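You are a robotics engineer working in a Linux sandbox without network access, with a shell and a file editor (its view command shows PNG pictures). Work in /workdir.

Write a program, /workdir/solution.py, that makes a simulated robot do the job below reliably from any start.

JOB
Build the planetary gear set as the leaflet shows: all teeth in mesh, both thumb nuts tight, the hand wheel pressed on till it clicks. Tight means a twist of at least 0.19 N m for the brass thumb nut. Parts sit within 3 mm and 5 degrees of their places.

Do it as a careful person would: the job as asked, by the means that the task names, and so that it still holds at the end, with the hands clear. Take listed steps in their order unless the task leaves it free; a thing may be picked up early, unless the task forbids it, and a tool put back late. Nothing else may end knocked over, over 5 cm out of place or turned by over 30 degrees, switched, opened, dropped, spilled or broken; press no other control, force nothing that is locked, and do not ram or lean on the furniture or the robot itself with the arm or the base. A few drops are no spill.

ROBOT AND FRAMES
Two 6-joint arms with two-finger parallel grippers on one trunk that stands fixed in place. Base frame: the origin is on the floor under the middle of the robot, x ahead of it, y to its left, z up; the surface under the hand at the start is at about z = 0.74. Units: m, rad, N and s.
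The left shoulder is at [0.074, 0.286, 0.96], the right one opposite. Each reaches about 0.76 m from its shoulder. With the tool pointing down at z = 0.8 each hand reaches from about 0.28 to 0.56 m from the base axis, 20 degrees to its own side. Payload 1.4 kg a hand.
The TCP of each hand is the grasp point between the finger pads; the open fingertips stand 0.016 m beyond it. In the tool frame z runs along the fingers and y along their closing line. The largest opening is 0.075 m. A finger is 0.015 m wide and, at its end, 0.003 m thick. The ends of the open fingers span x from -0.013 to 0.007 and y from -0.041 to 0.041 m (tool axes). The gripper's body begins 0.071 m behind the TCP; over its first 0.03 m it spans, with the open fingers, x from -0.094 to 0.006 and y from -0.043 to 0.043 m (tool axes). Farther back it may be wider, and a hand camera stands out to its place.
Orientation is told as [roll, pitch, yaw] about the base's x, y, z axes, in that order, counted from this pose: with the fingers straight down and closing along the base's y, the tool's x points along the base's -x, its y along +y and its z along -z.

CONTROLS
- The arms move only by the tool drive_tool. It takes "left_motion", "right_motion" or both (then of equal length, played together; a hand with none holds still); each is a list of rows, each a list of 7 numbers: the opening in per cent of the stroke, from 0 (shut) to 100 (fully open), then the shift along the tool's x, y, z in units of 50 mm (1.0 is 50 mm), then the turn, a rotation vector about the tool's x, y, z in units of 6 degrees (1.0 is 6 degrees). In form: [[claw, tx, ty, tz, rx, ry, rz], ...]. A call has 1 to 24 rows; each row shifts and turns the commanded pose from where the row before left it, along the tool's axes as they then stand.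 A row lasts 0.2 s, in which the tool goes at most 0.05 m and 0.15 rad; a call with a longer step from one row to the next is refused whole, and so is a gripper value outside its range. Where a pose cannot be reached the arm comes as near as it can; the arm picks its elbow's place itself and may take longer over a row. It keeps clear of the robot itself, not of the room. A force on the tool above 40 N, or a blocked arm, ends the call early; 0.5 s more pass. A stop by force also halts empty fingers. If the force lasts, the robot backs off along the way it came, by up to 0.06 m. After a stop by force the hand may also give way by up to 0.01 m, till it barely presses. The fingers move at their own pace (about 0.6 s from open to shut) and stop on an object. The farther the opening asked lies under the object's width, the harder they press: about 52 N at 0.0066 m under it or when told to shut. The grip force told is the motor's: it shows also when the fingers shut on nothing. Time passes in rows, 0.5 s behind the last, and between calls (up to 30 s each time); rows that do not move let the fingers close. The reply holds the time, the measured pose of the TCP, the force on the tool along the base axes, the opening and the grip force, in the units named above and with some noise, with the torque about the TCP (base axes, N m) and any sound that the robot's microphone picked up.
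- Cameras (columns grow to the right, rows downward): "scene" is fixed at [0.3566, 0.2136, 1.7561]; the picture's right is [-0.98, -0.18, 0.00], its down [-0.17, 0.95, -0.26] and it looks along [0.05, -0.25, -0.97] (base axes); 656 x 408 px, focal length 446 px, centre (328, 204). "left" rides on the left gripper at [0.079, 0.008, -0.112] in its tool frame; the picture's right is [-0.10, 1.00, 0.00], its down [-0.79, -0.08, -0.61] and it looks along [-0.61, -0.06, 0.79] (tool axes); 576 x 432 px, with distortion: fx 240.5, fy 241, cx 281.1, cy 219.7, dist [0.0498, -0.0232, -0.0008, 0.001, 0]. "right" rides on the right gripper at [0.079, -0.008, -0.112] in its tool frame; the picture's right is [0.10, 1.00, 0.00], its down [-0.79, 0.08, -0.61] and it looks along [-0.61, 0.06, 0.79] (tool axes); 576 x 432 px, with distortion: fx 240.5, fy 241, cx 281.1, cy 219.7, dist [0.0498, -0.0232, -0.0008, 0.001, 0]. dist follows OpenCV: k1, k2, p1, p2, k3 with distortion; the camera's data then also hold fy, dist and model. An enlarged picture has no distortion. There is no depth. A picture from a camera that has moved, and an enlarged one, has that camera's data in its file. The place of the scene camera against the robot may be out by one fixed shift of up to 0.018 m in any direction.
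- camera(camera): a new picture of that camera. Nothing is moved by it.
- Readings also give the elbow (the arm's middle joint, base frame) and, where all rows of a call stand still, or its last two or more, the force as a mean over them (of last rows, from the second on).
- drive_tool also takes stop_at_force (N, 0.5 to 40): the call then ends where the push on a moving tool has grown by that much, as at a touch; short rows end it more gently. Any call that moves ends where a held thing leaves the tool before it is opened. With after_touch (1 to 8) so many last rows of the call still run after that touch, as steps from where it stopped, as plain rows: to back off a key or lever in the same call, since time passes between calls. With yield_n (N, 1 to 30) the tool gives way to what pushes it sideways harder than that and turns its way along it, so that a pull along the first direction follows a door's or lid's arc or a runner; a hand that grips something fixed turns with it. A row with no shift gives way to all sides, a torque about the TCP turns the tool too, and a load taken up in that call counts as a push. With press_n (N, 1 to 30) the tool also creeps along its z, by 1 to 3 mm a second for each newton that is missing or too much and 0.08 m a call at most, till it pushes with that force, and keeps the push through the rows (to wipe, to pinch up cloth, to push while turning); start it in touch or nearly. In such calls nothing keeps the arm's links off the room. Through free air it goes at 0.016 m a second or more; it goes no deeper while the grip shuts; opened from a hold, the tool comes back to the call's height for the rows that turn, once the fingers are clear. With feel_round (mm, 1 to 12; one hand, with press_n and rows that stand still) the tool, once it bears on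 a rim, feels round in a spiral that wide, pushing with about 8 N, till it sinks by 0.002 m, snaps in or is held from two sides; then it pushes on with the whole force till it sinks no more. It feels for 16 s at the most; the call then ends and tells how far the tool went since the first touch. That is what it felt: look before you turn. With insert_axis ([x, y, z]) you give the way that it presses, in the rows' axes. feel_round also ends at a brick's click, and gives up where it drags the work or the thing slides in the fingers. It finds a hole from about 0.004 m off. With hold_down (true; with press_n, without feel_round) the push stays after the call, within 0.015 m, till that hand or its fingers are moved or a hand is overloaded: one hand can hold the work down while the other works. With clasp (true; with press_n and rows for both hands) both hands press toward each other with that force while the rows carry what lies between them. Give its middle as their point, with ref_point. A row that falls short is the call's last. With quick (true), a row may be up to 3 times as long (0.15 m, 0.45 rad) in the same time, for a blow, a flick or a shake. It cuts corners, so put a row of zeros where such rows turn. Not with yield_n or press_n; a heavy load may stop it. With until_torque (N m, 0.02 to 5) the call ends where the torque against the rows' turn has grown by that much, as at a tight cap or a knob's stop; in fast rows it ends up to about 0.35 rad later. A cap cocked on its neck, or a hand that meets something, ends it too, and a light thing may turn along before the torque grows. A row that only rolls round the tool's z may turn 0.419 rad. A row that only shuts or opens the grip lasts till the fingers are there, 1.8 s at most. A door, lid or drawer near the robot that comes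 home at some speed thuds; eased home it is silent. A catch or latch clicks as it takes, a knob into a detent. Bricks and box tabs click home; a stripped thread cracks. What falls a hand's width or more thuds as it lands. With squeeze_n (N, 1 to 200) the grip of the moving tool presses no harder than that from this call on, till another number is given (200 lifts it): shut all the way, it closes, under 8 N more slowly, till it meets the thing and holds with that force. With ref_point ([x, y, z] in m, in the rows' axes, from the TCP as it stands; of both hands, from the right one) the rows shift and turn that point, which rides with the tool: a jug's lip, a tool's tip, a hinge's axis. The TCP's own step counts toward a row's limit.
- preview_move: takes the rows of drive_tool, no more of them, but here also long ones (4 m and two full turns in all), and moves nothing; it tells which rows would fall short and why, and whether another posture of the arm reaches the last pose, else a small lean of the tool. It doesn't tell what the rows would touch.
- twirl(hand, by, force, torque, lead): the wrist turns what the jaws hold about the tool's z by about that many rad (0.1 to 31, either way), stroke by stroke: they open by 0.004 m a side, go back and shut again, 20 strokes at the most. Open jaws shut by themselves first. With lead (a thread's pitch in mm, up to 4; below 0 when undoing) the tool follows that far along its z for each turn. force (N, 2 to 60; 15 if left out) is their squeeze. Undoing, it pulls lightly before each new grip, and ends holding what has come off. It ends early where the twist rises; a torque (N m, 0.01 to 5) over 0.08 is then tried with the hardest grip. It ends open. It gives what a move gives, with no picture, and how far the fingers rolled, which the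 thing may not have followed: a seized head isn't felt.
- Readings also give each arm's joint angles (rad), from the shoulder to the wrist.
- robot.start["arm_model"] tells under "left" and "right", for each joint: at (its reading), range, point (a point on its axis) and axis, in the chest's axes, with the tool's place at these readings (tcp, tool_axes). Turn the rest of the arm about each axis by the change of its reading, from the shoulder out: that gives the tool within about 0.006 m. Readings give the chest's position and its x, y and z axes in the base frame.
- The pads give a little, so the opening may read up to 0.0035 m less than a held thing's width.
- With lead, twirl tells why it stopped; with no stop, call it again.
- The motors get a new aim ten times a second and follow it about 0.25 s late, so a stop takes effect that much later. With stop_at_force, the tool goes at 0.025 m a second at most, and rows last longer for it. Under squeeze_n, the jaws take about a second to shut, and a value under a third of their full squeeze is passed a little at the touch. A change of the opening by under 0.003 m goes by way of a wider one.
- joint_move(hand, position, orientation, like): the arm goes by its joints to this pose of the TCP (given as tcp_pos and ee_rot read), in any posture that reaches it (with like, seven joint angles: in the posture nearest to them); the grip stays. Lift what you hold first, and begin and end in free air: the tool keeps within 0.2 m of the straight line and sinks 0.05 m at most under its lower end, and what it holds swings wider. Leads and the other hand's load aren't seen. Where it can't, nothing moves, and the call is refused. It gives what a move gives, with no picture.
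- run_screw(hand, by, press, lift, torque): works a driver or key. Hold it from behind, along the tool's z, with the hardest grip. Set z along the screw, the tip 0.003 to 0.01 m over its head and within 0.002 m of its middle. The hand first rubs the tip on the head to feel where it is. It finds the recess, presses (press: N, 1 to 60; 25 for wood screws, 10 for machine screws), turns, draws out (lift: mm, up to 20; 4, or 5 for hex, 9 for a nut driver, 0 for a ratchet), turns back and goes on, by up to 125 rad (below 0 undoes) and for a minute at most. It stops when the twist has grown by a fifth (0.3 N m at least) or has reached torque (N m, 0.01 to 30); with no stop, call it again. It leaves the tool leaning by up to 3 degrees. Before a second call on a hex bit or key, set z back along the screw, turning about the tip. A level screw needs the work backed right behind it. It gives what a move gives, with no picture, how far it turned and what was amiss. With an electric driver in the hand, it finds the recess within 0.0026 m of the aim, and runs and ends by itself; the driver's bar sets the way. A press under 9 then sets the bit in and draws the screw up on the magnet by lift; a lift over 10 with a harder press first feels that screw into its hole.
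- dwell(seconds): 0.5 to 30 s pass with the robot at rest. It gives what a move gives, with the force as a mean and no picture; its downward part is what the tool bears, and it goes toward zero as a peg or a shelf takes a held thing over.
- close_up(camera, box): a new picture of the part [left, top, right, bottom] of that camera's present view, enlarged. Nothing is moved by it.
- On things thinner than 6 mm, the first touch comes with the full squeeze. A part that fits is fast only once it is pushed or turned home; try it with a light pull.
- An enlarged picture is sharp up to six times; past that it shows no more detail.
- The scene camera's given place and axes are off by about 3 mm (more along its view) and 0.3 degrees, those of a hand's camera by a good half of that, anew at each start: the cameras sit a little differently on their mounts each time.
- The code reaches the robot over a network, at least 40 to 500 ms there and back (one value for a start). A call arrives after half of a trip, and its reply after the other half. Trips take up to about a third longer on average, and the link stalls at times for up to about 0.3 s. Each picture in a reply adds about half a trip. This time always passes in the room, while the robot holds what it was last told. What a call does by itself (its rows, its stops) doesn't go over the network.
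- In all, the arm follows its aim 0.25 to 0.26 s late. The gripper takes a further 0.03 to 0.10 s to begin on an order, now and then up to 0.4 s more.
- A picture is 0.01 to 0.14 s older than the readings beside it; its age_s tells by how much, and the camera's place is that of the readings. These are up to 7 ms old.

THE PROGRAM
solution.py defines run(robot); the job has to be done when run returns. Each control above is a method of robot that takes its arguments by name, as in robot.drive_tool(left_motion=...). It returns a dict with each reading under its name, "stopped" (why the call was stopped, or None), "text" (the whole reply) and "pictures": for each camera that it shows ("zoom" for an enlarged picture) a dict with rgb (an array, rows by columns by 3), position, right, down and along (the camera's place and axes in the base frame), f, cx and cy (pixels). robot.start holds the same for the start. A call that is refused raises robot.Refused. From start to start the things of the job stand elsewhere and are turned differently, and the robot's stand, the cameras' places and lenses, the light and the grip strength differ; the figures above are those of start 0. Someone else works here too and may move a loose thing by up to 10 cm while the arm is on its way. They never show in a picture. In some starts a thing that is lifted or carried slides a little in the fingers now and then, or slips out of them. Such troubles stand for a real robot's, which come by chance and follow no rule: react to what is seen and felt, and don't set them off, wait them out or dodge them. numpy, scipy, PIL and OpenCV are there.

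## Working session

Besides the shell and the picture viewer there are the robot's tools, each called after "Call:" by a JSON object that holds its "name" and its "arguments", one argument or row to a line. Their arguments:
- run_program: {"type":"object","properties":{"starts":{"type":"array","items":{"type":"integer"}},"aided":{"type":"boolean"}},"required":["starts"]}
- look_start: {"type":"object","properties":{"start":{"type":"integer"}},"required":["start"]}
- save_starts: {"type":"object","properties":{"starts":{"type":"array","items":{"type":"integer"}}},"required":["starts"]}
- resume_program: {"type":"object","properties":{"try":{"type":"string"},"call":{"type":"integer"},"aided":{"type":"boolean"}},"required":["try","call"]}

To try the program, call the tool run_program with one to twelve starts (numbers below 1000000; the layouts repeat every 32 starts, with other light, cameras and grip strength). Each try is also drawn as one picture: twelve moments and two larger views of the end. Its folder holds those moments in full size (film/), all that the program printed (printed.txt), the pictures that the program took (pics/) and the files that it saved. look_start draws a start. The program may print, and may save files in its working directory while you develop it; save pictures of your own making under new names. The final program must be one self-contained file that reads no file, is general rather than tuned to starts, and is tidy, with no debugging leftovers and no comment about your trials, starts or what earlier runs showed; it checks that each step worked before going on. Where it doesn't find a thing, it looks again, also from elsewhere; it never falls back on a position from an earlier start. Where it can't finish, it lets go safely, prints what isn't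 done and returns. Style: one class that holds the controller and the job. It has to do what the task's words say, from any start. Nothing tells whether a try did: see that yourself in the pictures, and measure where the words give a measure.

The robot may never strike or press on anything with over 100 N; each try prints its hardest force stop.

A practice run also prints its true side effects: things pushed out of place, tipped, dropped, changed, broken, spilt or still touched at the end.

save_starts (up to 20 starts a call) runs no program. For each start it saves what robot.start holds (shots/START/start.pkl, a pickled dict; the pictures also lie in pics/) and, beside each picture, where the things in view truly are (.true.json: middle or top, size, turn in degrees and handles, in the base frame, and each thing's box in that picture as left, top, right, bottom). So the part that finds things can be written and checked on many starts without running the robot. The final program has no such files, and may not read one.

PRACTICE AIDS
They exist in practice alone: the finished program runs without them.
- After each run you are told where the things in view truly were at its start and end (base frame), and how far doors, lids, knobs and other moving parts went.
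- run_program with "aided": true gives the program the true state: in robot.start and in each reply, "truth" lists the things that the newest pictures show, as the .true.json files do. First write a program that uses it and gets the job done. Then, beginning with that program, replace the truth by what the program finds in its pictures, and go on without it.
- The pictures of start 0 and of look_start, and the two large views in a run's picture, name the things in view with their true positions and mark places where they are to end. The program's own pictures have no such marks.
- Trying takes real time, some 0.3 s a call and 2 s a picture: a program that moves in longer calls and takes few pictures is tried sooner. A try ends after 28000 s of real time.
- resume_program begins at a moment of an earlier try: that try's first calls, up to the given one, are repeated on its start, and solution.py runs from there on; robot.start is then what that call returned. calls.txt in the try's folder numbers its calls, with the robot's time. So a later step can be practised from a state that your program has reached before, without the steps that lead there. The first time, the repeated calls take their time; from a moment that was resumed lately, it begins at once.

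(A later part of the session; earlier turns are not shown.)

```bash
cd /workdir; sed -n 352,380p src/a_base.py; sed -n 1,430p src/c_job.py
```

```text
SUN = kind("sun gear", TEETH + [prism(7.45, 12, 38.7, "tbs"), prism(4.4, 38.7, 47.6, "tbs")], "yellow", 30,
           [(0, 0, a, 22, 15) for a in (0, 15)], [(0, 0, 12)], 10, prism(17.5, 0, 12.5, ""))
PLANET = kind("planet gear", TEETH + [prism(8.95, 12, 24, "tbsh", hole=4.17)], "green", 30,
              [(0, 0, a, 15, 18) for a in (0, 15)], [(*at, 12) for at in PINS], 21, prism(17.5, 0, 12.5, ""))
RING = kind("ring gear", [prism(65, 0, 21.5, "tbsh", hole=57.3),
                          prism(60, 0.3, 10, "l", hole=toothed(36, [(51.7, 4.0), (54, 3.0), (57.2, 1.4)]), weight=0.5),
                          prism(60, 0, 11.9, "h", hole=toothed(36, [(51.6, 4.06), (54, 3.5), (57.2, 3.1)]), weight=0.5)],
            "warm", 10, [(0, y, 0, 14.5, 7.7) for y in (-61.2, 61.2)], [(0, 0, 12)], 13,
            prism(65, 0, 22, "", hole=54))
SLEEVE = kind("spacer sleeve", [prism(7.85, 0, 27.7, "tbsh", hole=4.12)], "dark", 0,
              [(0, 0, 0, 15, 16)], [(*at, 12) for at in POSTS], 49, prism(7.85, 0, 27.7, ""))
BRIDGE = kind("bridge", [prism(rounded([(86, 0, 10.6), (-86, 0, 10.6), (0, 0, 16.6)]), 0, 8.1, "tbh", hole=7.9)],
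              "blue", 180, [(x, 0, 0, 1.5, 33.6 - abs(x) / 8) for x in (0, -25, 25)], [(0, 0, 40)], 21)
HOOK = kind("bridge", BRIDGE.solids, "blue", 180, [(0, 0, a, 3, 0) for a in range(0, 360, 15)])  # by its hole
NUT = kind("thumb nut", [prism(fluted(18, 12.8, 0.75), 4.9, 14, "tbh", hole=3.75), prism(6, 0, 4.85, "")], "brass", 20,
           [(0, 0, 0, 4, 26)], [(*at, 48) for at in POSTS], 13, prism(12.5, 6, 14, ""), 6)
WHEEL = kind("hand wheel", [prism(fluted(14, 21.1, 1.8), 0, 16, "tb")], "red", 360 / 14,
             [(0, 0, 0, 4, 42)], [(0, 0, 50.3)], 9, prism(20, 0, 16, ""), 5)
NUT_OPENING = 0.036
STEP = math.tau / 46  # of a stroke round a nut
LEAFLET_ORDER = [SUN, PLANET, RING, SLEEVE, BRIDGE, NUT, WHEEL]
TILTS = (-30, -20, 0, 10, 20, 30, 40, 45, 50, 55)  # degrees by which the fingers may lean


def plate_with(parts):
    """The plate and the parts on it as one kind. What may turn or shift in its place only hides the rest."""
    solids = list(PLATE.solids)
    for part in parts:
        turn = rot(z=heading(part.pose))[:2, :2].T / MM
# ---------------------------------------------------------------- the job

class GearSetBuilder:
    """Drives both arms and builds the gear set. A step that fails raises RuntimeError and is tried anew."""

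    def __init__(self, robot):
        self.robot = robot
        self.state = dict(robot.start)
        self.arms = [self.new_arm("left", 1), self.new_arm("right", -1)]
        self.scene = Record(picture=robot.start["pictures"]["scene"], lift=0.0, cast=None)
        self.plate = None
        self.loose = []  # parts that lie about
        self.fitted = []  # parts on the plate, with their poses on it
        self.doubted = []  # finds that did not stand a closer look
        self.trial = None  # kind, arm and tilt of the grip in use
        self.failed = []  # the grips with which a step has failed
        self.room = None  # map of the distance to the edge of the usable table
        self.walls = np.zeros(MAP_SHAPE, np.uint8)  # map of what stands tall
        self.troubles = self.clicks = 0
        self.upset = False

    def new_arm(self, name, side):
        picture, reading = self.robot.start["pictures"][name], self.reading(name)
        mount = inv(reading) @ camera_pose(picture)
        return Record(name=name, side=side, base=np.array([0.06, 0.3 * side, 0.96]), command=reading,
                      opening=self.state[name + "_gripper_width"], errors=np.zeros(len(ARM_ERRORS)),
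                      picture=picture, mount=mount, body=body_points(mount), cast=None, load=None,
                      parked=False, adrift=False)

    # ------------------------------------------------------------ moving

    def call(self, tool, **arguments):
        reply = getattr(self.robot, tool)(**arguments)
        self.state.update(reply)
        heard = reply["text"].partition("heard:")[2]
        self.clicks += "snap" in heard or "click" in heard
        return reply

    def reading(self, name):
        roll, pitch, yaw = self.state[name + "_ee_rot"]
        return tool_pose(self.state[name + "_tcp_pos"], yaw, pitch, roll)

    def width(self, arm):
        return self.state[arm.name + "_gripper_width"]

    def where(self, arm, reading=None):
        """Where the tool truly is."""
        reading = self.reading(arm.name) if reading is None else reading
        return true_pose(arm.base, arm.errors, inverse(arm.base, reading))

    def lead(self, arm):
        """How far the command lies ahead of the soft arm."""
        return arm.command[:3, 3] - self.reading(arm.name)[:3, 3]

    def drive(self, arm, path, lead=(0, 0, 0), pace=0.04, rest=0, push=0, **options):
        """Takes the tool through true poses, commanded ahead by lead or bearing down with push."""
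        rows = []
        for T in path:
            goal = pose(lead) @ command_for(arm, T, push)
            R = arm.command[:3, :3]
            shift, turn = goal[:3, 3] - arm.command[:3, 3], rotvec(R.T @ goal[:3, :3])
            n = max(1, math.ceil(max(np.linalg.norm(shift) / pace, np.linalg.norm(turn) / 0.145)))
            rows += [np.r_[(R @ rot(*turn * i / n)).T @ shift / 0.05, turn / (6 * DEG)] / n for i in range(n)]
            arm.command = goal
        claw = float(np.clip(100 * arm.opening / STROKE, 0, 100))
        rows = [[claw, *map(float, row)] for row in rows + [np.zeros(6)] * rest]
        arm.parked = False
        for i in range(0, len(rows), 24):
            reply = self.call("drive_tool", **{arm.name + "_motion": rows[i:i + 24]}, **options)
            if reply["stopped"]:
                break
            arm.adrift |= "out of reach" in reply["text"]
        if reply["stopped"]:
            arm.command, arm.adrift = self.reading(arm.name), True
            if "left the tool" in reply["stopped"]:
                self.lose_load(arm)
        return reply

    def lose_load(self, arm):
        arm.load = None
        raise RuntimeError(f"the {arm.name} hand has lost its hold")

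    def resync(self, arm):
        """After a stop the robot's command is known only roughly; a move by the joints sets it anew."""
        state, name = self.state, arm.name
        arm.command, arm.adrift = self.reading(name), False
        self.call("joint_move", hand=name, position=list(state[name + "_tcp_pos"]),
                  orientation=list(state[name + "_ee_rot"]), like=list(state[name + "_joint angles"]))

    def set_jaws(self, arm, opening, squeeze=FULL_SQUEEZE):
        arm.opening = opening
        self.drive(arm, [], rest=2, squeeze_n=squeeze)

    def lowest(self, arm, T):
        """The height of the lowest point of the hand and its load."""
        points = [finger_points(STROKE), arm.body] + ([corners(arm.load.kind.solids, arm.load.pose)] if arm.load else [])
        return apply(T, np.vstack(points))[:, 2].min()

    def aloft(self, arm, T, height=TRANSIT):
        """The pose raised clear of all parts and the stand, and drawn in as the reach and the leaflet need."""
        T = raised(T, max(0, height - self.lowest(arm, T)))
        hand = np.vstack([arm.body, finger_points(STROKE)])
        while radius(arm, T) > 0.4 and (joints_for(arm, T)[2] < 0.3 or lookup(self.walls, apply(T, hand)).any()):
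            T = from_cylinder(arm, to_cylinder(arm, T) - [0, 0.004, 0, 0, 0, 0])
        P = apply(T, hand)
        return raised(T, max(0, (lookup(STAND, P - [0.008, 0, 0]) + 0.012 - P[:, 2]).max()))

    def travel(self, arm, T, rest=2):
        """Goes up, round the shoulder and down to T, with the other arm out of the way."""
        if not any(other.parked for other in self.arms if other is not arm):
            self.park(*[other for other in self.arms if other is not arm])
        self.swing(arm, T, rest)

    def swing(self, arm, T, rest):
        start = self.where(arm, arm.command)
        a, b = to_cylinder(arm, start), to_cylinder(arm, T)
        length = math.hypot((b - a)[0] * max(a[1], b[1]), *(b - a)[1:3])
        n = 1 + int(max(length / 0.036, turn_between(start, T) / 0.13, abs(b - a)[3] / 0.13))
        path = [self.aloft(arm, from_cylinder(arm, a + (b - a) * t)) for t in np.linspace(0, 1, n + 1)]
        if arm.adrift:
            self.drive(arm, path[:1], rest=1)
            self.resync(arm)
        reply = self.drive(arm, path + [T], rest=rest)
        if reply["stopped"] or np.linalg.norm(self.where(arm)[:3, 3] - T[:3, 3]) > 0.025:
            raise RuntimeError(f"the {arm.name} arm fell short ({reply['stopped']})")

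    def park(self, *arms):
        for arm in arms:
            if not arm.parked:
                self.swing(arm, from_cylinder(arm, [arm.side * 75 * DEG, 0.3, 0.95, 0, 0, 0]), 0)
                arm.parked = True

    def settle(self, arm, T, slack=1):
        """Brings the tool exactly to T through free air, making up for the joints' friction."""
        for _ in range(3):
            here = self.where(arm)
            low = here[2, 3] - T[2, 3]
            if max(gap(here, T) / (0.6 * MM), abs(low) / (1.2 * MM), turn_between(here, T) / (0.8 * DEG)) < slack:
                return
            self.drive(arm, [raised(T, low) if -1.2 * MM < low < 0 else T], self.lead(arm), pace=0.008)

    def descend(self, arm, T, heights):
        """Comes down to these heights (mm) above T, correcting the way at each. Returns the lead that it takes."""
        lead = self.lead(arm) * [1, 1, 0] - MM * UP
        for height in heights:
            self.drive(arm, [raised(T, height * MM)], lead, pace=0.003)
            lead = self.lead(arm)
        return lead

    def come_down(self, arm, T):
        """Takes the open fingers from their hover to T: first sideways, then straight down."""
        self.settle(arm, raised(T, HOVER), slack=4)
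        self.descend(arm, T, (12, 4))
        self.settle(arm, T, slack=1.5)

    def relax(self, arm):
        """Takes back the command to where the tool is, so that it will not spring when it lets go."""
        self.drive(arm, [self.where(arm)], pace=0.01)

    # ------------------------------------------------------------ looking

    def close_up(self, name, picture, T, points, margin):
        """An enlarged picture of the points, from a camera that stands at T."""
        X = apply(inv(T), points)
        depth = np.maximum(X[:, 2:], 0.03)
        u = X[:, :2] / depth
        u = u * (1 + picture.get("dist", [0])[0] * np.minimum((u * u).sum(1, keepdims=True), 0.6))
        size = np.array(picture["rgb"].shape[1::-1])
        low, high = (np.clip((u + side * margin / depth) * picture["f"] + [picture["cx"], picture["cy"]], 0, size)
                     for side in (-1, 1))
        low, high = low.min(0), high.max(0)
        extent = size * np.clip(((high - low) / size).max(), 1 / 6, 1)
        corner = np.clip((low + high - extent) / 2, 0, size - extent)
        box = [int(v) for v in (*corner, *(corner + extent))]
        return self.call("close_up", camera=name, box=box)["pictures"]["zoom"]

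    def scene_view(self, points, margin=0.0):
        scene = self.scene
        T = raised(camera_pose(scene.picture), scene.lift)
        picture = self.close_up("scene", scene.picture, T, points, margin)
        return make_view(picture, raised(camera_pose(picture), scene.lift), 0 if scene.cast is None else scene.cast)

    def hand_view(self, arm, points, margin):
        """A calibrated view of the points from the arm's camera."""
        mount = arm.mount @ twist(arm.errors[15:])
        picture = self.close_up(arm.name, arm.picture, self.where(arm) @ mount, points, margin)
        reading = camera_pose(picture) @ inv(arm.mount)
        tool = self.where(arm, reading)
        view = make_view(picture, tool @ mount, 0 if arm.cast is None else arm.cast)
        view.q, view.tool = inverse(arm.base, reading), tool
        for side in (1, -1):
            sections = [[(x, side * (self.width(arm) / MM / 2 + y), z) for x in (x0 - 2, x1 + 1.5) for y in (-1.2, thick + 2)]
                        for z, x0, x1, thick in FINGER + [1.5, 0, 0, 0]]
            for pair in zip(sections, sections[1:]):
                uv = np.clip(pixel(view, apply(tool, np.vstack(pair) * MM)), -2e4, 2e4)
                cv2.fillConvexPoly(view.clear, cv2.convexHull(np.int32(uv)), 0)
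        return view

    def on_plate(self, plate=None):
        """The fitted parts in the base frame."""
        plate = self.plate if plate is None else plate
        return [Record(kind=p.kind, pose=plate.pose @ p.pose) for p in self.fitted]

    def things(self, without=None):
        return [t for t in [self.plate, *self.loose, *self.on_plate()]
                if not (without and t.kind is without.kind and gap(t.pose, without.pose) < 0.012)]

    def held(self, arm):
        return [Record(kind=arm.load.kind, pose=self.where(arm) @ arm.load.pose)] if arm.load else []

    def see_plate(self, arm):
        """Measures the plate with the hand's camera, and returns it as seen from this posture."""
        expected = Record(kind=plate_with(self.fitted), pose=self.plate.pose)
        for reach in (20, 50):
            view = self.hand_view(arm, corners(PLATE.solids, self.plate.pose), reach * MM / 2)
            seen = find(view, expected, (0.4 * reach, 0.4 * reach, 2, 0.3, 0.3, 4), reach * MM, self.loose + self.held(arm))
            if seen.share > 0.56 and seen.count > 80:
                self.plate.pose = level(seen.pose, TABLE)
                return seen
        raise RuntimeError("the plate is not where it was")

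    def see_part(self, arm, part, reach):
        """Measures a part that stands upright, and notes its pose as seen from this posture."""
        k = part.kind
        view = self.hand_view(arm, corners(k.solids, part.pose), reach)
        seen = find(view, part, (15, 15, 1, 0.4, 0.4, 5), reach, self.things(part))
        if seen.share < 0.5 or seen.count < 40:
            raise RuntimeError(f"the {k.name} is not where it was")
        part.pose = level(seen.pose)

    def see_load(self, arm, needed=True):
        """Measures how the part sits in the fingers."""
        k = arm.load.kind
        if abs(self.width(arm) - arm.load.width) > 3 * MM:
            self.lose_load(arm)
        expected, = self.held(arm)
        view = self.hand_view(arm, corners(k.solids, expected.pose), 0.008)
        seen = find(view, expected, (2, 2, 0.5, 1.5, 1.5, 4), 0.008)
        held = inv(view.tool) @ seen.pose
        sideways = (held @ inv(arm.load.pose))[1, 3]
        if seen.share > 0.45 and seen.count >= 18 and abs(sideways) < 3.5 * MM:
            arm.load.pose = held
        elif needed:
            raise RuntimeError(f"the {k.name} cannot be made out in the fingers")

    # ------------------------------------------------------------ taking stock

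    def missing(self, k):
        loads = [arm.load for arm in self.arms if arm.load]
        return len(k.seats) - sum(p.kind is k for p in self.fitted + self.loose + loads)

    def survey(self):
        """Finds the plate, the loose parts and the free table with the scene camera."""
        self.park(*self.arms)
        if self.scene.cast is None:
            self.scene.cast = colour_cast(self.scene_view([[0.3, -0.3, TABLE], [0.65, 0.45, TABLE]], 0.2))
        views = [self.scene_view([[x, y + dy, TABLE] for x in (0.17, 0.78) for dy in (0, 0.39)])
                 for y in (-0.55, -0.19, 0.17)]
        mat = cv2.morphologyEx(overhead(views, "mat", TABLE), cv2.MORPH_OPEN, disc(0.003))
        self.note_plate(spot(views, PLATE, mat))
        self.note_parts(views, mat)
        _, labels, boxes, _ = cv2.connectedComponentsWithStats(mat)
        patches = np.isin(labels, 1 + np.flatnonzero(boxes[1:, 4] > 0.2 * boxes[1:, 4].max()))
        table = cv2.fillConvexPoly(np.zeros_like(mat), cv2.convexHull(cv2.findNonZero(np.uint8(patches))), 1)
        free = table & (cv2.morphologyEx(mat, cv2.MORPH_CLOSE, disc(0.006)) | (distances(footprints(self.things())) < 0.035))
        self.room = distances(free == 0)
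        self.walls = cv2.morphologyEx(table - free, cv2.MORPH_OPEN, disc(0.02)) * (MAP_POINTS[..., 0] > 0.5)

    def doubt(self, thing):
        return 0.25 * sum(d.kind is thing.kind and gap(d.pose, thing.pose) < 0.015 for d in self.doubted)

    def note_plate(self, finds):
        """Takes the likeliest find for the plate, unless that lies where it was measured."""
        known = self.plate
        finds = [f for f in finds if min(radius(arm, f.pose) for arm in self.arms) < 0.66
                 and (known is None or gap(f.pose, known.pose) < 0.18)]
        if finds:
            best = max(finds, key=lambda f: f.score - self.doubt(f))
            self.plate = known or best
            turn = wrap(heading(best.pose) - heading(self.plate.pose), math.pi)
            if gap(best.pose, self.plate.pose) > 0.014 or abs(turn) > 6 * DEG:
                self.plate.pose = spin(heading(self.plate.pose) + turn, best.pose[:3, 3])
        elif known is None:
            raise RuntimeError("the plate is not in view")

    def note_parts(self, views, mat):
        """Weighs new finds against the known loose parts, and keeps as many of each kind as are missing."""
        plate, eye = footprints([self.plate]), views[0].pose[:3, 3]
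        options = [(p.score - 0.03, p, []) for p in self.loose]
        self.loose = []
        for f in [f for k in LEAFLET_ORDER if self.missing(k) > 0 for f in spot(views, k, mat | plate)]:
            f.score -= 0.25 * lookup(plate, f.pose[:3, 3]) + self.doubt(f)
            options.append((f.score, f, self.on_plate()))
        for score, f, rivals in sorted(options, key=lambda o: -o[0]):
            P = f.pose[:3, 3] + 5 * MM * UP
            taken = any(inside(t.kind.outline, apply(inv(level(t.pose, f.pose[2, 3])), P), 0.008)
                        or blocked(t.kind.solids, apply(inv(t.pose), [P]), apply(inv(t.pose), eye), 0.003)
                        for t in self.loose + rivals)
            if score > 0.2 and self.missing(f.kind) > 0 and not taken and min(radius(a, f.pose) for a in self.arms) < 0.78:
                self.loose.append(f)

    def seek(self, k):
        """The loose parts of a kind, best first; sought with the hands' cameras if the scene camera is in doubt."""
        for arm, bearing in itertools.product(self.arms, (-35 * DEG, 10 * DEG)):
            if not any(p.kind is k and p.score > 0.5 for p in self.loose):
                self.set_jaws(arm, STROKE)
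                self.travel(arm, from_cylinder(arm, [bearing * arm.side, 0.32, 0.97, 0, 0.1, 0]))
                views = [self.hand_view(arm, [self.where(arm)[:3, 3]], 1.0)]
                self.note_parts(views, overhead(views, "mat", TABLE))
        parts = [p for p in self.loose if p.kind is k]
        if not parts:
            raise RuntimeError(f"no {k.name} is to be found")
        return [p for p in parts if p.score > parts[0].score - 0.2]

    def measure_plate(self):
        """The plate's exact pose in the scene camera's view."""
        view = self.scene_view(corners(PLATE.solids, self.plate.pose), 0.03)
        seen = find(view, self.plate, (15, 15, 12, 0.3, 0.3, 4), 0.025, self.loose)
        if seen.share < 0.35:
            self.doubted.append(self.plate)
            self.plate = None
            raise RuntimeError("the plate cannot be made out")
        return seen.pose

    # ------------------------------------------------------------ calibrating

    def calibrate(self):
        """Ties the scene camera and both arms to the plate, which must lie still meanwhile."""
        self.survey()
        before = self.measure_plate()
        self.scene.lift += TABLE - before[2, 3]
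        self.plate.pose, self.loose = level(before, TABLE), []
        self.survey()
        for arm in self.arms:
            self.calibrate_arm(arm)
        self.park(*self.arms)
        after = self.measure_plate()
        if gap(before, after) > 2 * MM or turn_between(before, after) > DEG:
            raise RuntimeError("the plate was moved")

    def plate_in_camera(self, arm, errors, q):
        return inv(true_pose(arm.base, errors, q) @ arm.mount @ twist(errors[15:])) @ self.plate.pose

    @staticmethod
    def mismatch(A, B):
        D = inv(A) @ B
        return np.r_[D[:3, 3] / (0.6 * MM), rotvec(D) / (0.15 * DEG)]

    def lookouts(self, arm, count):
        """Postures that see the plate and together tell most about the arm's errors."""
        random = np.random.default_rng(0)
        outline = corners(PLATE.solids[:1], self.plate.pose)
        hand = np.vstack([finger_points(STROKE), arm.body])
        options = []
        for _ in range(6000):
            c = random.uniform([-1.1, 0.28, 0.83, -1.8, -0.8, -0.35], [0.4, 0.58, 0.98, 1.8, 0.25, 0.35])
            T = from_cylinder(arm, c * [arm.side, 1, 1, 1, 1, 1])
            X = apply(inv(T @ arm.mount), outline)
            u, P = X[:, :2] / np.maximum(X[:, 2:], 0.01), apply(T, hand)
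            if (np.abs(u).max(0) < [0.95, 0.8]).all() and u[:, 1].mean() < -0.05 and X[:, 2].mean() < 0.42 \
                    and (P.min(0) > [0.2, -1, TRANSIT + 0.012]).all() and reaches(arm, T) \
                    and not lookup(self.walls, P + [0.03, 0, 0]).any():
                q = joints_for(arm, T)
                usual = self.plate_in_camera(arm, arm.errors, q)
                J = np.array([self.mismatch(usual, self.plate_in_camera(arm, arm.errors + e, q))
                              for e in np.diag(ARM_ERRORS) / 100]) * 100
                options.append(Record(q=q, gain=J @ J.T, offset=np.linalg.norm(u.mean(0) - [0, -0.35])))
                if len(options) == 150:
                    break
        if len(options) < count:
            raise RuntimeError(f"the {arm.name} camera cannot get a view of the plate")
        chosen = [min(options, key=lambda o: o.offset + abs(o.q[5]) / 4)]
        while len(chosen) < count:
            known = np.eye(len(ARM_ERRORS)) + sum(o.gain for o in chosen)
            fresh = [o for o in options if not any(o is c for c in chosen)]
            chosen.append(max(fresh, key=lambda o: np.linalg.slogdet(known + o.gain)[1]))
        return [o.q for o in chosen[:1] + sorted(chosen[1:], key=lambda o: o.q[5])]

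    def calibrate_arm(self, arm):
        sights = []

        def residuals(errors):
            return np.concatenate([errors / ARM_ERRORS] + [
                self.mismatch(seen, self.plate_in_camera(arm, errors, q)) for q, seen in sights])

        arm.opening = STROKE
        for q in self.lookouts(arm, 12):
            T = true_pose(arm.base, arm.errors, q)
            self.travel(arm, T, rest=3)
            if arm.cast is None:
                picture = self.call("camera", camera=arm.name)["pictures"][arm.name]
                arm.mount = inv(self.reading(arm.name)) @ camera_pose(picture)
                arm.cast = colour_cast(self.hand_view(arm, [T[:3, 3]], 1.0))
            reach = 0.07 if len(sights) < 4 else 0.03
            view = self.hand_view(arm, corners(PLATE.solids, self.plate.pose), reach * 0.6)
            seen = find(view, self.plate, (25, 25, 25, 3, 3, 4), reach)
            seen = fit(view, PLATE, seen.pose, (9, 9, 9, 3, 3, 3), coarse=())
            if seen.share > 0.55:
                sights.append((view.q, inv(view.pose) @ seen.pose))
                arm.errors = least_squares(residuals, arm.errors, x_scale=ARM_ERRORS, loss="soft_l1", f_scale=2).x
        if len(sights) < 7 or np.median(np.abs(residuals(arm.errors))) > 1.5:
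            arm.errors = np.zeros(len(ARM_ERRORS))
            raise RuntimeError(f"the {arm.name} arm could not be calibrated")

    # ------------------------------------------------------------ planning

    def obstacles(self, things):
        """Height maps of the things, the stand and the leaflet, widened by a narrow and by an ample margin."""
        image = np.float32(np.maximum.reduce([heights(things), STAND, self.walls * (TABLE + 0.3)]))
        return cv2.dilate(image, disc(0.003)), cv2.dilate(image, disc(0.0075))

    def effort(self, arm, T, top, widths, obstacles):
        """How awkward it is to come down from the height top to the tool pose T; infinite if impossible."""
        if radius(arm, T) > 0.72 or not reaches(arm, T) or not reaches(arm, raised(T, top - T[2, 3])):
            return math.inf
        P = apply(T, np.vstack([arm.body - [0, 0, -0.003]] + [finger_points(w) for w in widths]))
        narrow, ample = (bool((lookup(image, P) > P[:, 2] - MM).any()) for image in obstacles)
        if narrow or P[:len(arm.body), 2].min() < TABLE + 0.008:
            return math.inf
        q = joints_for(arm, T)
        stretch = 5 * max(0, 0.8 - q[2]) + 25 * max(0, 0.55 - q[2])
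        return 3 * ample + stretch + 0.3 * abs(q[5]) + 4 * max(0, abs(q[5]) - 1.5)

    def holds(self, k, places, obstacles, max_tilt=55, keys=None, turned=True):
        """For each way to grip a part, the easiest of these places or their turned likenesses."""
        if keys is None:
            keys = itertools.product(range(2), range(len(k.handles)), [t for t in TILTS if abs(t) <= max_tilt])
        places = [P @ turn for P in places for turn in (turns(k) if turned else [np.eye(4)])]
        found = {}
        for key in keys:
```

```bash
cd /workdir; sed -n 431,941p src/c_job.py
```

```text
            arm, (handle, width), tilt = self.arms[key[0]], k.handles[key[1]], key[2]
            G = grasp(handle, tilt * DEG)
            widths = (0,) if k is HOOK else (width + 0.012,) if k is PLATE else (width, width + 0.012)
            top = TRANSIT + G[2, 3] if turned else TRANSIT
            dislike = max(tilt / 10, -tilt / 5) + 40 * abs(handle[0, 3]) + self.failed.count((k.name, key[0], tilt)) ** 2
            for P in places:
                cost = self.effort(arm, P @ G, top, widths, obstacles) + dislike
                if cost < found.get(key, (math.inf,))[0]:
                    found[key] = cost, P
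        return found

    def pair(self, k, sources, targets):
        """The easiest grip that serves both at a source and at a target, or None."""
        keys = [key for key in sources if key in targets]
        if not keys:
            return None
        key = min(keys, key=lambda key: sources[key][0] + targets[key][0])
        handle, width = k.handles[key[1]]
        return Record(key=key, arm=self.arms[key[0]], grasp=grasp(handle, key[2] * DEG), width=width, source=sources[key][1],
                      target=targets[key][1], cost=sources[key][0] + targets[key][0])

    def sources(self, part, keys=None):
        return self.holds(part.kind, [part.pose], self.obstacles(self.things(part)), keys=keys)

    def blockers(self, part):
        """The loose parts that are in the way of the easiest grip on a part."""
        k = part.kind
        free = self.holds(k, [part.pose], self.obstacles([self.plate, *self.on_plate()]))
        return [p for key in sorted(free, key=lambda key: free[key][0])[:1] for p in self.loose if p is not part
                and not self.holds(k, [free[key][1]], self.obstacles([p]), keys=[key], turned=False)]

    def open_seats(self, k):
        """The free places of a kind on the plate, turned so that the teeth will mesh."""
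        sun = [heading(p.pose) for p in self.fitted if p.kind is SUN]
        phases = sun + [15 * DEG - heading(p.pose) for p in self.fitted if p.kind is PLANET]
        phase = np.angle(np.exp(12j * np.array(phases)).sum()) / 12
        angle = 15 * DEG - phase if k is PLANET else 5 * DEG - phase / 3 if k is RING else 0
        return [seat @ spin(angle) for seat in k.seats
                if not any(p.kind is k and gap(p.pose, seat) < 0.01 for p in self.fitted)]

    def seat_holds(self, k):
        """The best few ways to hold a part on its free seats."""
        seats = [self.plate.pose @ seat for seat in self.open_seats(k)]
        others = [self.plate, *self.on_plate()] + [p for p in self.loose if p.kind is not k or p.pose[2, 3] < TABLE + 0.006]
        found = self.holds(k, seats, self.obstacles(others), 30)
        least = min((cost for cost, _ in found.values()), default=0)
        return {key: hold for key, hold in found.items() if hold[0] < least + 5}

    def free_spot(self, part, sources, keep_out=(), onward=None):
        """Holds at a free place that the part can be carried to, and from there to the onward holds."""
        k = part.kind
        others = self.things(part)
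        obstacles = self.obstacles(others)
        space = np.minimum(distances(footprints(others + list(keep_out))), self.room + 0.005)
        outline = corners(k.solids[:1], np.eye(4))
        outline = np.vstack([outline, outline / 2, outline * 0])
        spots = []
        for x, y, a in itertools.product(np.arange(0.2, 0.62, 0.02), np.arange(-0.54, 0.55, 0.02),
                                         [0] if k.outline.round else np.arange(0, 180, 22.5) * DEG):
            T = spin(a, [x, y, TABLE])
            clearance = lookup(space, apply(T, outline)).min()
            if clearance > 0.018:
                far = min(radius(arm, T) for arm in self.arms)
                spots.append((gap(T, self.plate.pose) + 0.3 * gap(T, part.pose) + 3 * max(0, far - 0.44)
                              - 3 * min(clearance, 0.045), T))
        options = []
        for rank, T in sorted(spots, key=lambda s: s[0]):
            if any(gap(T, o[2]) < 0.03 for o in options if k.outline.round):
                continue
            there = self.holds(k, [T], obstacles, keys=sources)
            first = self.pair(k, sources, there)
            second = first if onward is None else first and self.pair(k, self.holds(k, [T], obstacles, keys=onward), onward)
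            if first:
                options.append((20 * rank + first.cost + (second.cost if second else 100), there, T))
            if sum(o[0] < 100 for o in options) >= 5 or len(options) > 80:
                break
        if not options:
            raise RuntimeError(f"there is no free place that the {k.name} can be taken to")
        return min(options, key=lambda o: o[0])[1]

    # ------------------------------------------------------------ handling parts

    def pick(self, part, targets):
        """Grips and lifts a part in a way that suits one of the targets. Returns the plan."""
        k, plan = part.kind, None
        self.loose = [p for p in self.loose if p is not part]
        for _ in range(4):
            old, plan = plan, self.pair(k, self.sources(part, targets), targets)
            if plan is None:
                raise RuntimeError(f"the {k.name} cannot be gripped as it lies")
            arm, T = plan.arm, plan.source @ plan.grasp
            if old and old.arm is arm and gap(T, self.where(arm)) < 0.012 and turn_between(T, self.where(arm)) < 0.5:
                break
            arm.opening, self.trial = STROKE, (k.name, plan.key[0], plan.key[2])
            self.travel(arm, self.aloft(arm, T))
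            try:
                self.see_part(arm, part, 0.025)
            except RuntimeError:
                self.doubted.append(part)
                self.trial = None
                raise
        part.pose = plan.source
        arm.opening = plan.width + 0.012
        self.drive(arm, [self.aloft(arm, T)], rest=2)
        self.drive(arm, [raised(T, HOVER)], pace=0.02, rest=1)
        self.see_part(arm, part, 0.006)
        self.come_down(arm, part.pose @ plan.grasp)
        self.set_jaws(arm, 0)
        if abs(self.width(arm) - plan.width) > 4 * MM:
            raise RuntimeError(f"the fingers did not close on the {k.name}")
        arm.load = Record(kind=k, pose=inv(self.where(arm)) @ part.pose, width=self.width(arm), key=plan.key)
        self.drive(arm, [raised(self.where(arm), 0.02)], pace=0.007, rest=1)
        self.see_load(arm, needed=False)
        return plan

    def lower(self, arm, T, entry):
        """Lowers the tool gently to T; from entry above it on, the load is in touch. Returns whether it got there."""
        def height():
            return self.where(arm)[2, 3] - T[2, 3]

        lead = self.descend(arm, raised(T, entry), (6, 3.5, 1.5))
        load, step = arm.load, 4.5 * MM
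        sway = min(0.17, 3.5 * MM / load.kind.radius)
        while (before := height()) > 1.2 * MM:
            aim = max(before - step, -2.5 * MM)
            self.drive(arm, [raised(T, aim)], lead, pace=0.0025)
            step = 0.011 if height() < entry - 3 * MM else 4.5 * MM
            for push, angles in ((2.5, [0]), (3.5, [sway, -sway, 0])):
                if height() > max(before - 2.5 * MM, 1.2 * MM):
                    here = raised(T, height() - MM) @ load.pose
                    self.drive(arm, [here @ spin(a) @ inv(load.pose) for a in angles], lead, pace=0.003, push=push)
            if height() > before - 1.5 * MM:
                break
        return height() < 2.2 * MM

    def release(self, arm):
        self.relax(arm)
        self.set_jaws(arm, arm.load.width + 0.011)
        arm.load = None
        self.drive(arm, [self.aloft(arm, self.where(arm), TRANSIT - 0.008)], pace=0.012, rest=2)

    def put_down(self, arm, place):
        """Sets the load down on the table."""
        self.travel(arm, self.aloft(arm, place @ inv(arm.load.pose)))
        self.see_load(arm, needed=False)
        T = place @ inv(arm.load.pose)
        self.drive(arm, [raised(T, 0.014)], pace=0.02)
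        self.descend(arm, T, (8, 3.5, -2.5))
        self.loose.append(Record(kind=arm.load.kind, pose=place, score=0.8))
        self.release(arm)

    def set_aside(self, part, keep_out=(), onward=None):
        plan = self.pick(part, self.free_spot(part, self.sources(part), keep_out, onward))
        self.put_down(plan.arm, plan.target)

    def unload(self, arm):
        """Puts down what a failed step has left in the hand."""
        part, = self.held(arm)
        spots = self.free_spot(part, {arm.load.key: (0, part.pose)}, onward=self.seat_holds(part.kind))
        self.put_down(arm, spots[arm.load.key][1])

    def align(self, arm, seat):
        """Brings the load close over its seat. Returns the tool's pose for the part set on it."""
        def aim(needed):
            self.see_load(arm, needed)
            return self.see_plate(arm).pose @ seat @ inv(arm.load.pose)

        self.travel(arm, self.aloft(arm, self.plate.pose @ seat @ inv(arm.load.pose)))
        T = aim(False)
        hover = arm.load.kind.entry + 0.011
        above = max(hover, self.where(arm, arm.command)[2, 3] - T[2, 3])
        self.drive(arm, [raised(T, above), raised(T, hover)], pace=0.012, rest=1)
        return aim(True)

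    def insert(self, arm, seat):
        """Puts the load on its seat and leaves it gripped. Where it catches, it is lifted and tried a little aside."""
        k = arm.load.kind
        for look in range(3):
            T = self.align(arm, seat)
            angles = to_cylinder(arm, T)[0] + math.pi * (1 + look / 3 + np.arange(3) * 2 / 3)
            for shift in [(0, 0), *polar((1.2 + 0.6 * look) * MM, angles)]:
                if self.lower(arm, pose([*shift, k.proud]) @ T, k.entry - k.proud):
                    return
                self.drive(arm, [raised(self.where(arm), 3 * MM), raised(T, k.entry + 0.012)], pace=0.005)
        self.failed.append(self.trial)
        raise RuntimeError(f"the {k.name} does not go on")

    def fit_part(self, k):
        """Takes one part of a kind to its place, or does what is needed first."""
        parts, targets = self.seek(k), self.seat_holds(k)
        if not targets:
            raise RuntimeError(f"the place of the {k.name} is out of reach")
        plans = [(plan.cost, i) for i, p in enumerate(parts) if (plan := self.pair(k, self.sources(p, targets), targets))]
        if not plans:
            self.fetch(parts, targets)
            return
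        plate = self.plate.pose
        plan = self.pick(parts[min(plans)[1]], targets)
        seat = inv(plate) @ plan.target
        clicks = self.clicks
        self.insert(plan.arm, seat)
        if k is WHEEL:
            self.press_home(plan.arm, clicks)
        self.release(plan.arm)
        part = Record(kind=k, pose=raised(seat, k.proud * (k is NUT)), seat=seat, home=k is not NUT)
        self.fitted.append(part)
        if not self.sits(plan.arm, part):
            self.fitted.pop()
            self.loose.append(Record(kind=k, pose=self.plate.pose @ part.pose, score=1))
            raise RuntimeError(f"the {k.name} does not sit in its place")

    def fetch(self, parts, targets):
        """Brings one of the parts nearer to where a single grip will take it to a target."""
        k = parts[0].kind
        if movable := [p for p in parts if self.sources(p)]:
            self.set_aside(movable[0], onward=targets)
        elif blockers := [b for p in parts for b in self.blockers(p) if self.sources(b)]:
            self.set_aside(blockers[0])
        elif k is BRIDGE:
            self.hook_bridge(parts[0])
        else:
            self.loose = [p for p in self.loose if p is not parts[0]]
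            self.doubted.append(parts[0])
            raise RuntimeError(f"the {k.name} cannot be gripped as it lies")

    def sits(self, arm, newest):
        """Looks whether a part sits in its place on the plate, and notes how the gears stand."""
        plate = self.see_plate(arm)
        parts = self.on_plate(plate)
        view = self.hand_view(arm, np.vstack([corners(p.kind.solids, p.pose) for p in parts]), 0.004)
        for part, known in zip(parts, self.fitted):
            others = [Record(kind=PLATE, pose=plate.pose)] + [p for p in parts if p is not part]
            fits = [fit(view, part.kind, raised(part.pose, lift * MM), (0.5, 0.5, 1, 0.5, 0.5, 3), others)
                    for lift in (range(0, 13, 3) if known is newest else [0])]
            seen = max(fits, key=lambda seen: seen.share - 20 * (seen.pose - part.pose)[2, 3])
            offset = inv(part.pose) @ seen.pose
            if seen.share > 0.6 and seen.count > 60 and part.kind in (SUN, PLANET):
                known.pose = known.pose @ spin(heading(offset))
            if known is newest:
                verdict = seen.shown < 40 or (seen.share > (0.3 if part.kind is SLEEVE else 0.5) and offset[2, 3] < 4 * MM)
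        return verdict

    # ------------------------------------------------------------ fastening

    def plan_stroke(self, nut):
        """The arm and the tool's poses, counted from the nut's place, for the best clockwise stroke."""
        place = self.nut_place(nut)
        obstacles = self.obstacles(self.things(Record(kind=NUT, pose=place)))
        options = []
        for (i, arm), tilt in itertools.product(enumerate(self.arms), (0, 15, 30)):
            circle = [grasp(spin(-STEP * n, 6 * MM * UP), tilt * DEG) for n in range(46)] * 2
            costs = [self.effort(arm, place @ G, (place @ G)[2, 3] + HOVER, [NUT_OPENING], obstacles) for G in circle]
            for first in range(46):
                run = list(itertools.takewhile(math.isfinite, costs[first:first + 24]))
                if len(run) > 5:
                    cost = max(run) + tilt / 10 - len(run) + self.failed.count(("stroke", i, tilt)) ** 2
                    options.append((cost, i, tilt, circle[first:first + len(run)]))
        if not options:
            raise RuntimeError("the thumb nut is out of reach")
        _, i, tilt, arc = min(options, key=lambda o: o[0])
        self.trial = "stroke", i, tilt
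        return self.arms[i], arc

    def nut_place(self, nut):
        return pose((self.plate.pose @ nut.pose)[:3, 3])

    def torque(self, arm):
        """The clockwise twist that the hand keeps up."""
        return np.mean([self.call("dwell", seconds=0.5)[arm.name + "_moment"][2] for _ in range(3)])

    def stroke(self, arm, nut, end):
        """Turns the gripped nut clockwise by an angle, slowly once it draws up. Returns whether it is tight."""
        axis, start = self.nut_place(nut), self.where(arm)

        def turned(angle):
            return axis @ spin(-angle, [0, 0, -PITCH * angle / math.tau]) @ inv(axis) @ start

        angle, slow, strained, read, tight = 0, 0, 0, 0, False
        while angle < end - 0.02 and not tight:
            if slow:
                step = 0.12 if read < TIGHT / 2 else 0.05
                angle, strained = min(end, angle + step), strained + step * (read > TIGHT * 0.75)
                self.drive(arm, [turned(angle)], push=3 + 15 * max(read, 0), squeeze_n=FULL_SQUEEZE)
            elif self.drive(arm, [turned(a) for a in np.arange(end, angle + 0.01, -STEP)[::-1]],
                            push=3, until_torque=0.2)["stopped"]:
                angle = max(angle, wrap(heading(start) - heading(self.where(arm)) - end / 2) + end / 2)
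            else:
                angle = end
            read = self.state[arm.name + "_moment"][2]
            slow = 3 if read > 0.12 or not slow else slow - 1
            # A twist that holds level for long is turning the plate, and will rise no more.
            enough = TIGHT - 0.05 * (strained > 0.45)
            tight = read > enough - 0.03 and self.torque(arm) > enough
        nut.pose[2, 3] = max(nut.seat[2, 3], nut.pose[2, 3] - PITCH * angle / math.tau)
        return tight

    def tighten(self, nut):
        """Runs a nut down its post, stroke by stroke, till it is tight or has drawn out of reach."""
        arm, arc = self.plan_stroke(nut)
        span = STEP * (len(arc) - 1)
        arm.opening = STROKE
        self.travel(arm, self.aloft(arm, self.nut_place(nut) @ arc[0]))
        self.see_plate(arm)
        arm.opening = NUT_OPENING
        self.drive(arm, [raised(self.nut_place(nut) @ arc[0], HOVER)], pace=0.01, rest=2)
        self.come_down(arm, self.nut_place(nut) @ arc[0])
        for _ in range(int(1.4 * NUT.proud / PITCH * math.tau / span) + 1):
            self.see_plate(arm)
            path = [self.nut_place(nut) @ G for G in arc]
            if min(joints_for(arm, T)[2] for T in path) < 0.25:
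                return
            self.settle(arm, path[0], slack=1.7)
            # A light grip gives way, so that the plate is not dragged about while the nut runs free.
            free = nut.pose[2, 3] - nut.seat[2, 3] > PITCH * span / math.tau
            self.set_jaws(arm, 0, LIGHT_SQUEEZE if free else FULL_SQUEEZE)
            if abs(self.width(arm) - NUT.handles[0][1]) > 4 * MM:
                raise RuntimeError("the fingers did not close on the thumb nut")
            tight = self.stroke(arm, nut, span)
            self.relax(arm)
            self.set_jaws(arm, NUT_OPENING)
            if tight:
                self.drive(arm, [self.aloft(arm, self.where(arm))], pace=0.012, rest=2)
                counted, nut.pose = nut.pose[2, 3] - nut.seat[2, 3] < 2 * MM, nut.seat.copy()
                nut.home = self.sits(arm, nut) or counted
                return
            self.drive(arm, path[::-1], rest=1)
        raise RuntimeError("the thumb nut does not tighten")

    def press_home(self, arm, clicks):
        """Presses the gripped hand wheel down till one more click has been heard."""
        for push in (5, 10, 15, 20, 25):
            self.drive(arm, [self.where(arm)], push=push, pace=0.004, rest=1)
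            if self.clicks > clicks and push >= 10:
                return
        raise RuntimeError("the hand wheel does not click")

    # ------------------------------------------------------------ bringing things within reach

    def strain(self, T):
        """How far beyond the arms' easy reach a plate at T lies."""
        posts = np.array([[radius(arm, T @ seat) for arm in self.arms] for seat in NUT.seats])
        middle = np.array([radius(arm, T) for arm in self.arms])
        return (8 * np.maximum(posts.min(1) - 0.45, 0).sum() + 1.5 * np.maximum(middle - 0.45, 0).sum()
                + np.maximum(posts - 0.53, 0).sum())

    def sweep(self, goal):
        """The plate at steps along its straight way to the goal."""
        T = self.plate.pose
        return [Record(kind=PLATE, pose=pose(p, T[:3, :3])) for p in np.linspace(T[:3, 3], goal[:3, 3], 7)]

    def in_the_way(self, goal, margin):
        ways = np.array([inv(step.pose) for step in self.sweep(goal)[1:]])
        found = []
        for part in self.loose:
            P = corners(part.kind.solids[:1], part.pose)[::2]
            P = np.einsum("nij,kj->nki", ways[:, :3, :3], P) + ways[:, None, :3, 3]
            if inside(PLATE.solids[0], P * [1, 1, 0], margin).any():
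                found.append(part)
        return found

    def work_place(self):
        """The best place for the plate: in easy reach, well on the table, and with little in the way."""
        T = self.plate.pose
        best = self.strain(T) - 0.03, T
        for x, y in itertools.product(np.arange(0.3, 0.52, 0.01), np.arange(-0.2, 0.2, 0.01)):
            goal = pose([x, y, TABLE], T[:3, :3])
            cost = self.strain(goal) + 0.3 * gap(goal, T)
            if cost < best[0] and lookup(self.room, corners(PLATE.solids[:1], goal)).min() > 0.012:
                cost += 0.04 * len(self.in_the_way(goal, 0.02))
                best = min(best, (cost, goal), key=lambda b: b[0])
        return best[1]

    def bring_plate(self):
        """One step toward having the plate within easy reach. Returns whether it is there."""
        goal = self.work_place()
        distance = gap(goal, self.plate.pose)
        if distance < 0.018:
            return True
        blockers = self.in_the_way(goal, 0.012)
        if blockers:
            self.set_aside(min(blockers, key=lambda p: p.kind.radius), self.sweep(goal))
        else:
            self.drag(self.plate, PLATE, (goal - self.plate.pose)[:3, 3] * min(1, 0.11 / distance))
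        return False

    def hook_bridge(self, bridge):
        """Draws a bridge that cannot be gripped to the nearest place where it can."""
        others = self.things(bridge)
        obstacles = self.obstacles(others)
        space = np.minimum(distances(footprints(others)), self.room)
        outline = corners(BRIDGE.solids, bridge.pose)
        hooks = self.holds(HOOK, [bridge.pose], obstacles, turned=False)
        options = []
        for length, angle in itertools.product(np.arange(0.03, 0.22, 0.02), np.arange(0, 360, 15) * DEG):
            shift = np.r_[polar(length, angle)[0], 0]
            clearances = [lookup(space, outline + shift * t).min() for t in np.linspace(0, 1, 12)]
            if min(clearances) >= min(clearances[0], 0.005) and clearances[-1] > 0.012:
                goal = pose(shift) @ bridge.pose
                grips = self.holds(BRIDGE, [goal], obstacles)
                if grips and self.holds(HOOK, [goal], obstacles, keys=hooks, turned=False):
                    options.append((30 * length + min(cost for cost, _ in grips.values()), shift))
        if not options:
            raise RuntimeError("the bridge cannot be drawn within reach")
        self.drag(bridge, HOOK, min(options, key=lambda o: o[0])[1])

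    def drag(self, thing, k, shift):
        """Slides the plate by one of its pins, or the bridge by its hole."""
        def look():
            return self.see_plate(arm) if k is PLATE else self.see_part(arm, thing, 0.025)

        for _ in range(2):
            ends = [thing, Record(kind=k, pose=pose(shift) @ thing.pose)]
            plan = self.pair(k, *(self.holds(k, [p.pose], self.obstacles(self.things(thing) + [p] * (k is PLATE)),
                                             turned=False) for p in ends))
            if plan is None:
                raise RuntimeError(f"the {k.name} cannot be got hold of")
            arm = plan.arm
            arm.opening, self.trial = STROKE, (k.name, plan.key[0], plan.key[2])
            self.travel(arm, self.aloft(arm, thing.pose @ plan.grasp))
            look()
            T = thing.pose @ plan.grasp
            if gap(T, self.where(arm)) < 0.015:
                break
        opening = arm.opening = plan.width + 0.012 * (k is PLATE)
        self.drive(arm, [self.aloft(arm, T)], rest=2)
        self.drive(arm, [raised(T, HOVER)], pace=0.02, rest=1)
        look()
        T = thing.pose @ plan.grasp
        self.come_down(arm, T)
        self.set_jaws(arm, 0)
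        if abs(self.width(arm) - plan.width) > 3 * MM:
            raise RuntimeError(f"the fingers did not get hold of the {k.name}")
        start = self.where(arm)
        self.drive(arm, [pose(shift * t) @ T for t in np.linspace(0, 1, 6)], pace=0.008)
        self.drive(arm, [pose(shift) @ T], np.clip(self.lead(arm) * [1, 1, 0], -0.015, 0.015), pace=0.008)
        self.relax(arm)
        thing.pose = pose((self.where(arm) - start)[:3, 3] * [1, 1, 0]) @ thing.pose
        self.set_jaws(arm, opening)
        self.drive(arm, [self.aloft(arm, self.where(arm))], pace=0.015, rest=2)
        look()

    # ------------------------------------------------------------ the whole

    def step(self):
        """Does the next thing that is to be done. Returns whether the gear set is finished."""
        if not all(arm.errors.any() for arm in self.arms):
            self.calibrate()
            return False
        for arm in self.arms:
            if arm.load:
                self.unload(arm)
        self.survey()
        slack = [p for p in self.fitted if not p.home]
        wanted = [k for k in LEAFLET_ORDER if self.open_seats(k)]
        if slack:
            self.tighten(slack[0])
        elif not wanted:
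            return True
        elif self.fitted or self.bring_plate():
            self.fit_part(wanted[0])
        return False

    def recover(self):
        """Gets the hands clear of the work after a step has failed."""
        for arm in self.arms:
            if not arm.parked:
                self.relax(arm)
                if arm.load is None:
                    self.set_jaws(arm, min(STROKE, self.width(arm) + 0.01))
                self.drive(arm, [self.aloft(arm, self.where(arm))], pace=0.01)

    def attempt(self, step):
        """Runs a step, after clearing up what the one before has left. Returns its result, or None if it fails."""
        self.trial = None
        try:
            if self.upset:
                self.upset = False
                self.recover()
            return step()
        except (RuntimeError, self.robot.Refused) as trouble:
            print(f"A step has failed: {trouble}.")
            self.failed.append(self.trial)
            self.troubles += 1
            self.upset = True
            return None

    def let_go(self):
        """Puts down what the hands hold and takes them out of the way."""
        for arm in self.arms:
            if arm.load:
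                self.unload(arm)
        self.park(*self.arms)
        return True

    def build(self):
        for _ in range(90):
            if self.attempt(self.step):
                print("The gear set is built.")
                return
            if self.troubles > 24:
                break
        for _ in range(3):
            if self.attempt(self.let_go):
                break
        undone = [f"{len(self.open_seats(k))} x {k.name} to be fitted" for k in LEAFLET_ORDER if self.open_seats(k)]
        undone += [f"a {p.kind.name} to be tightened" for p in self.fitted if not p.home]
        print("Not done:", ", ".join(undone or ["the last check"]))


def run(robot):
    GearSetBuilder(robot).build()
```

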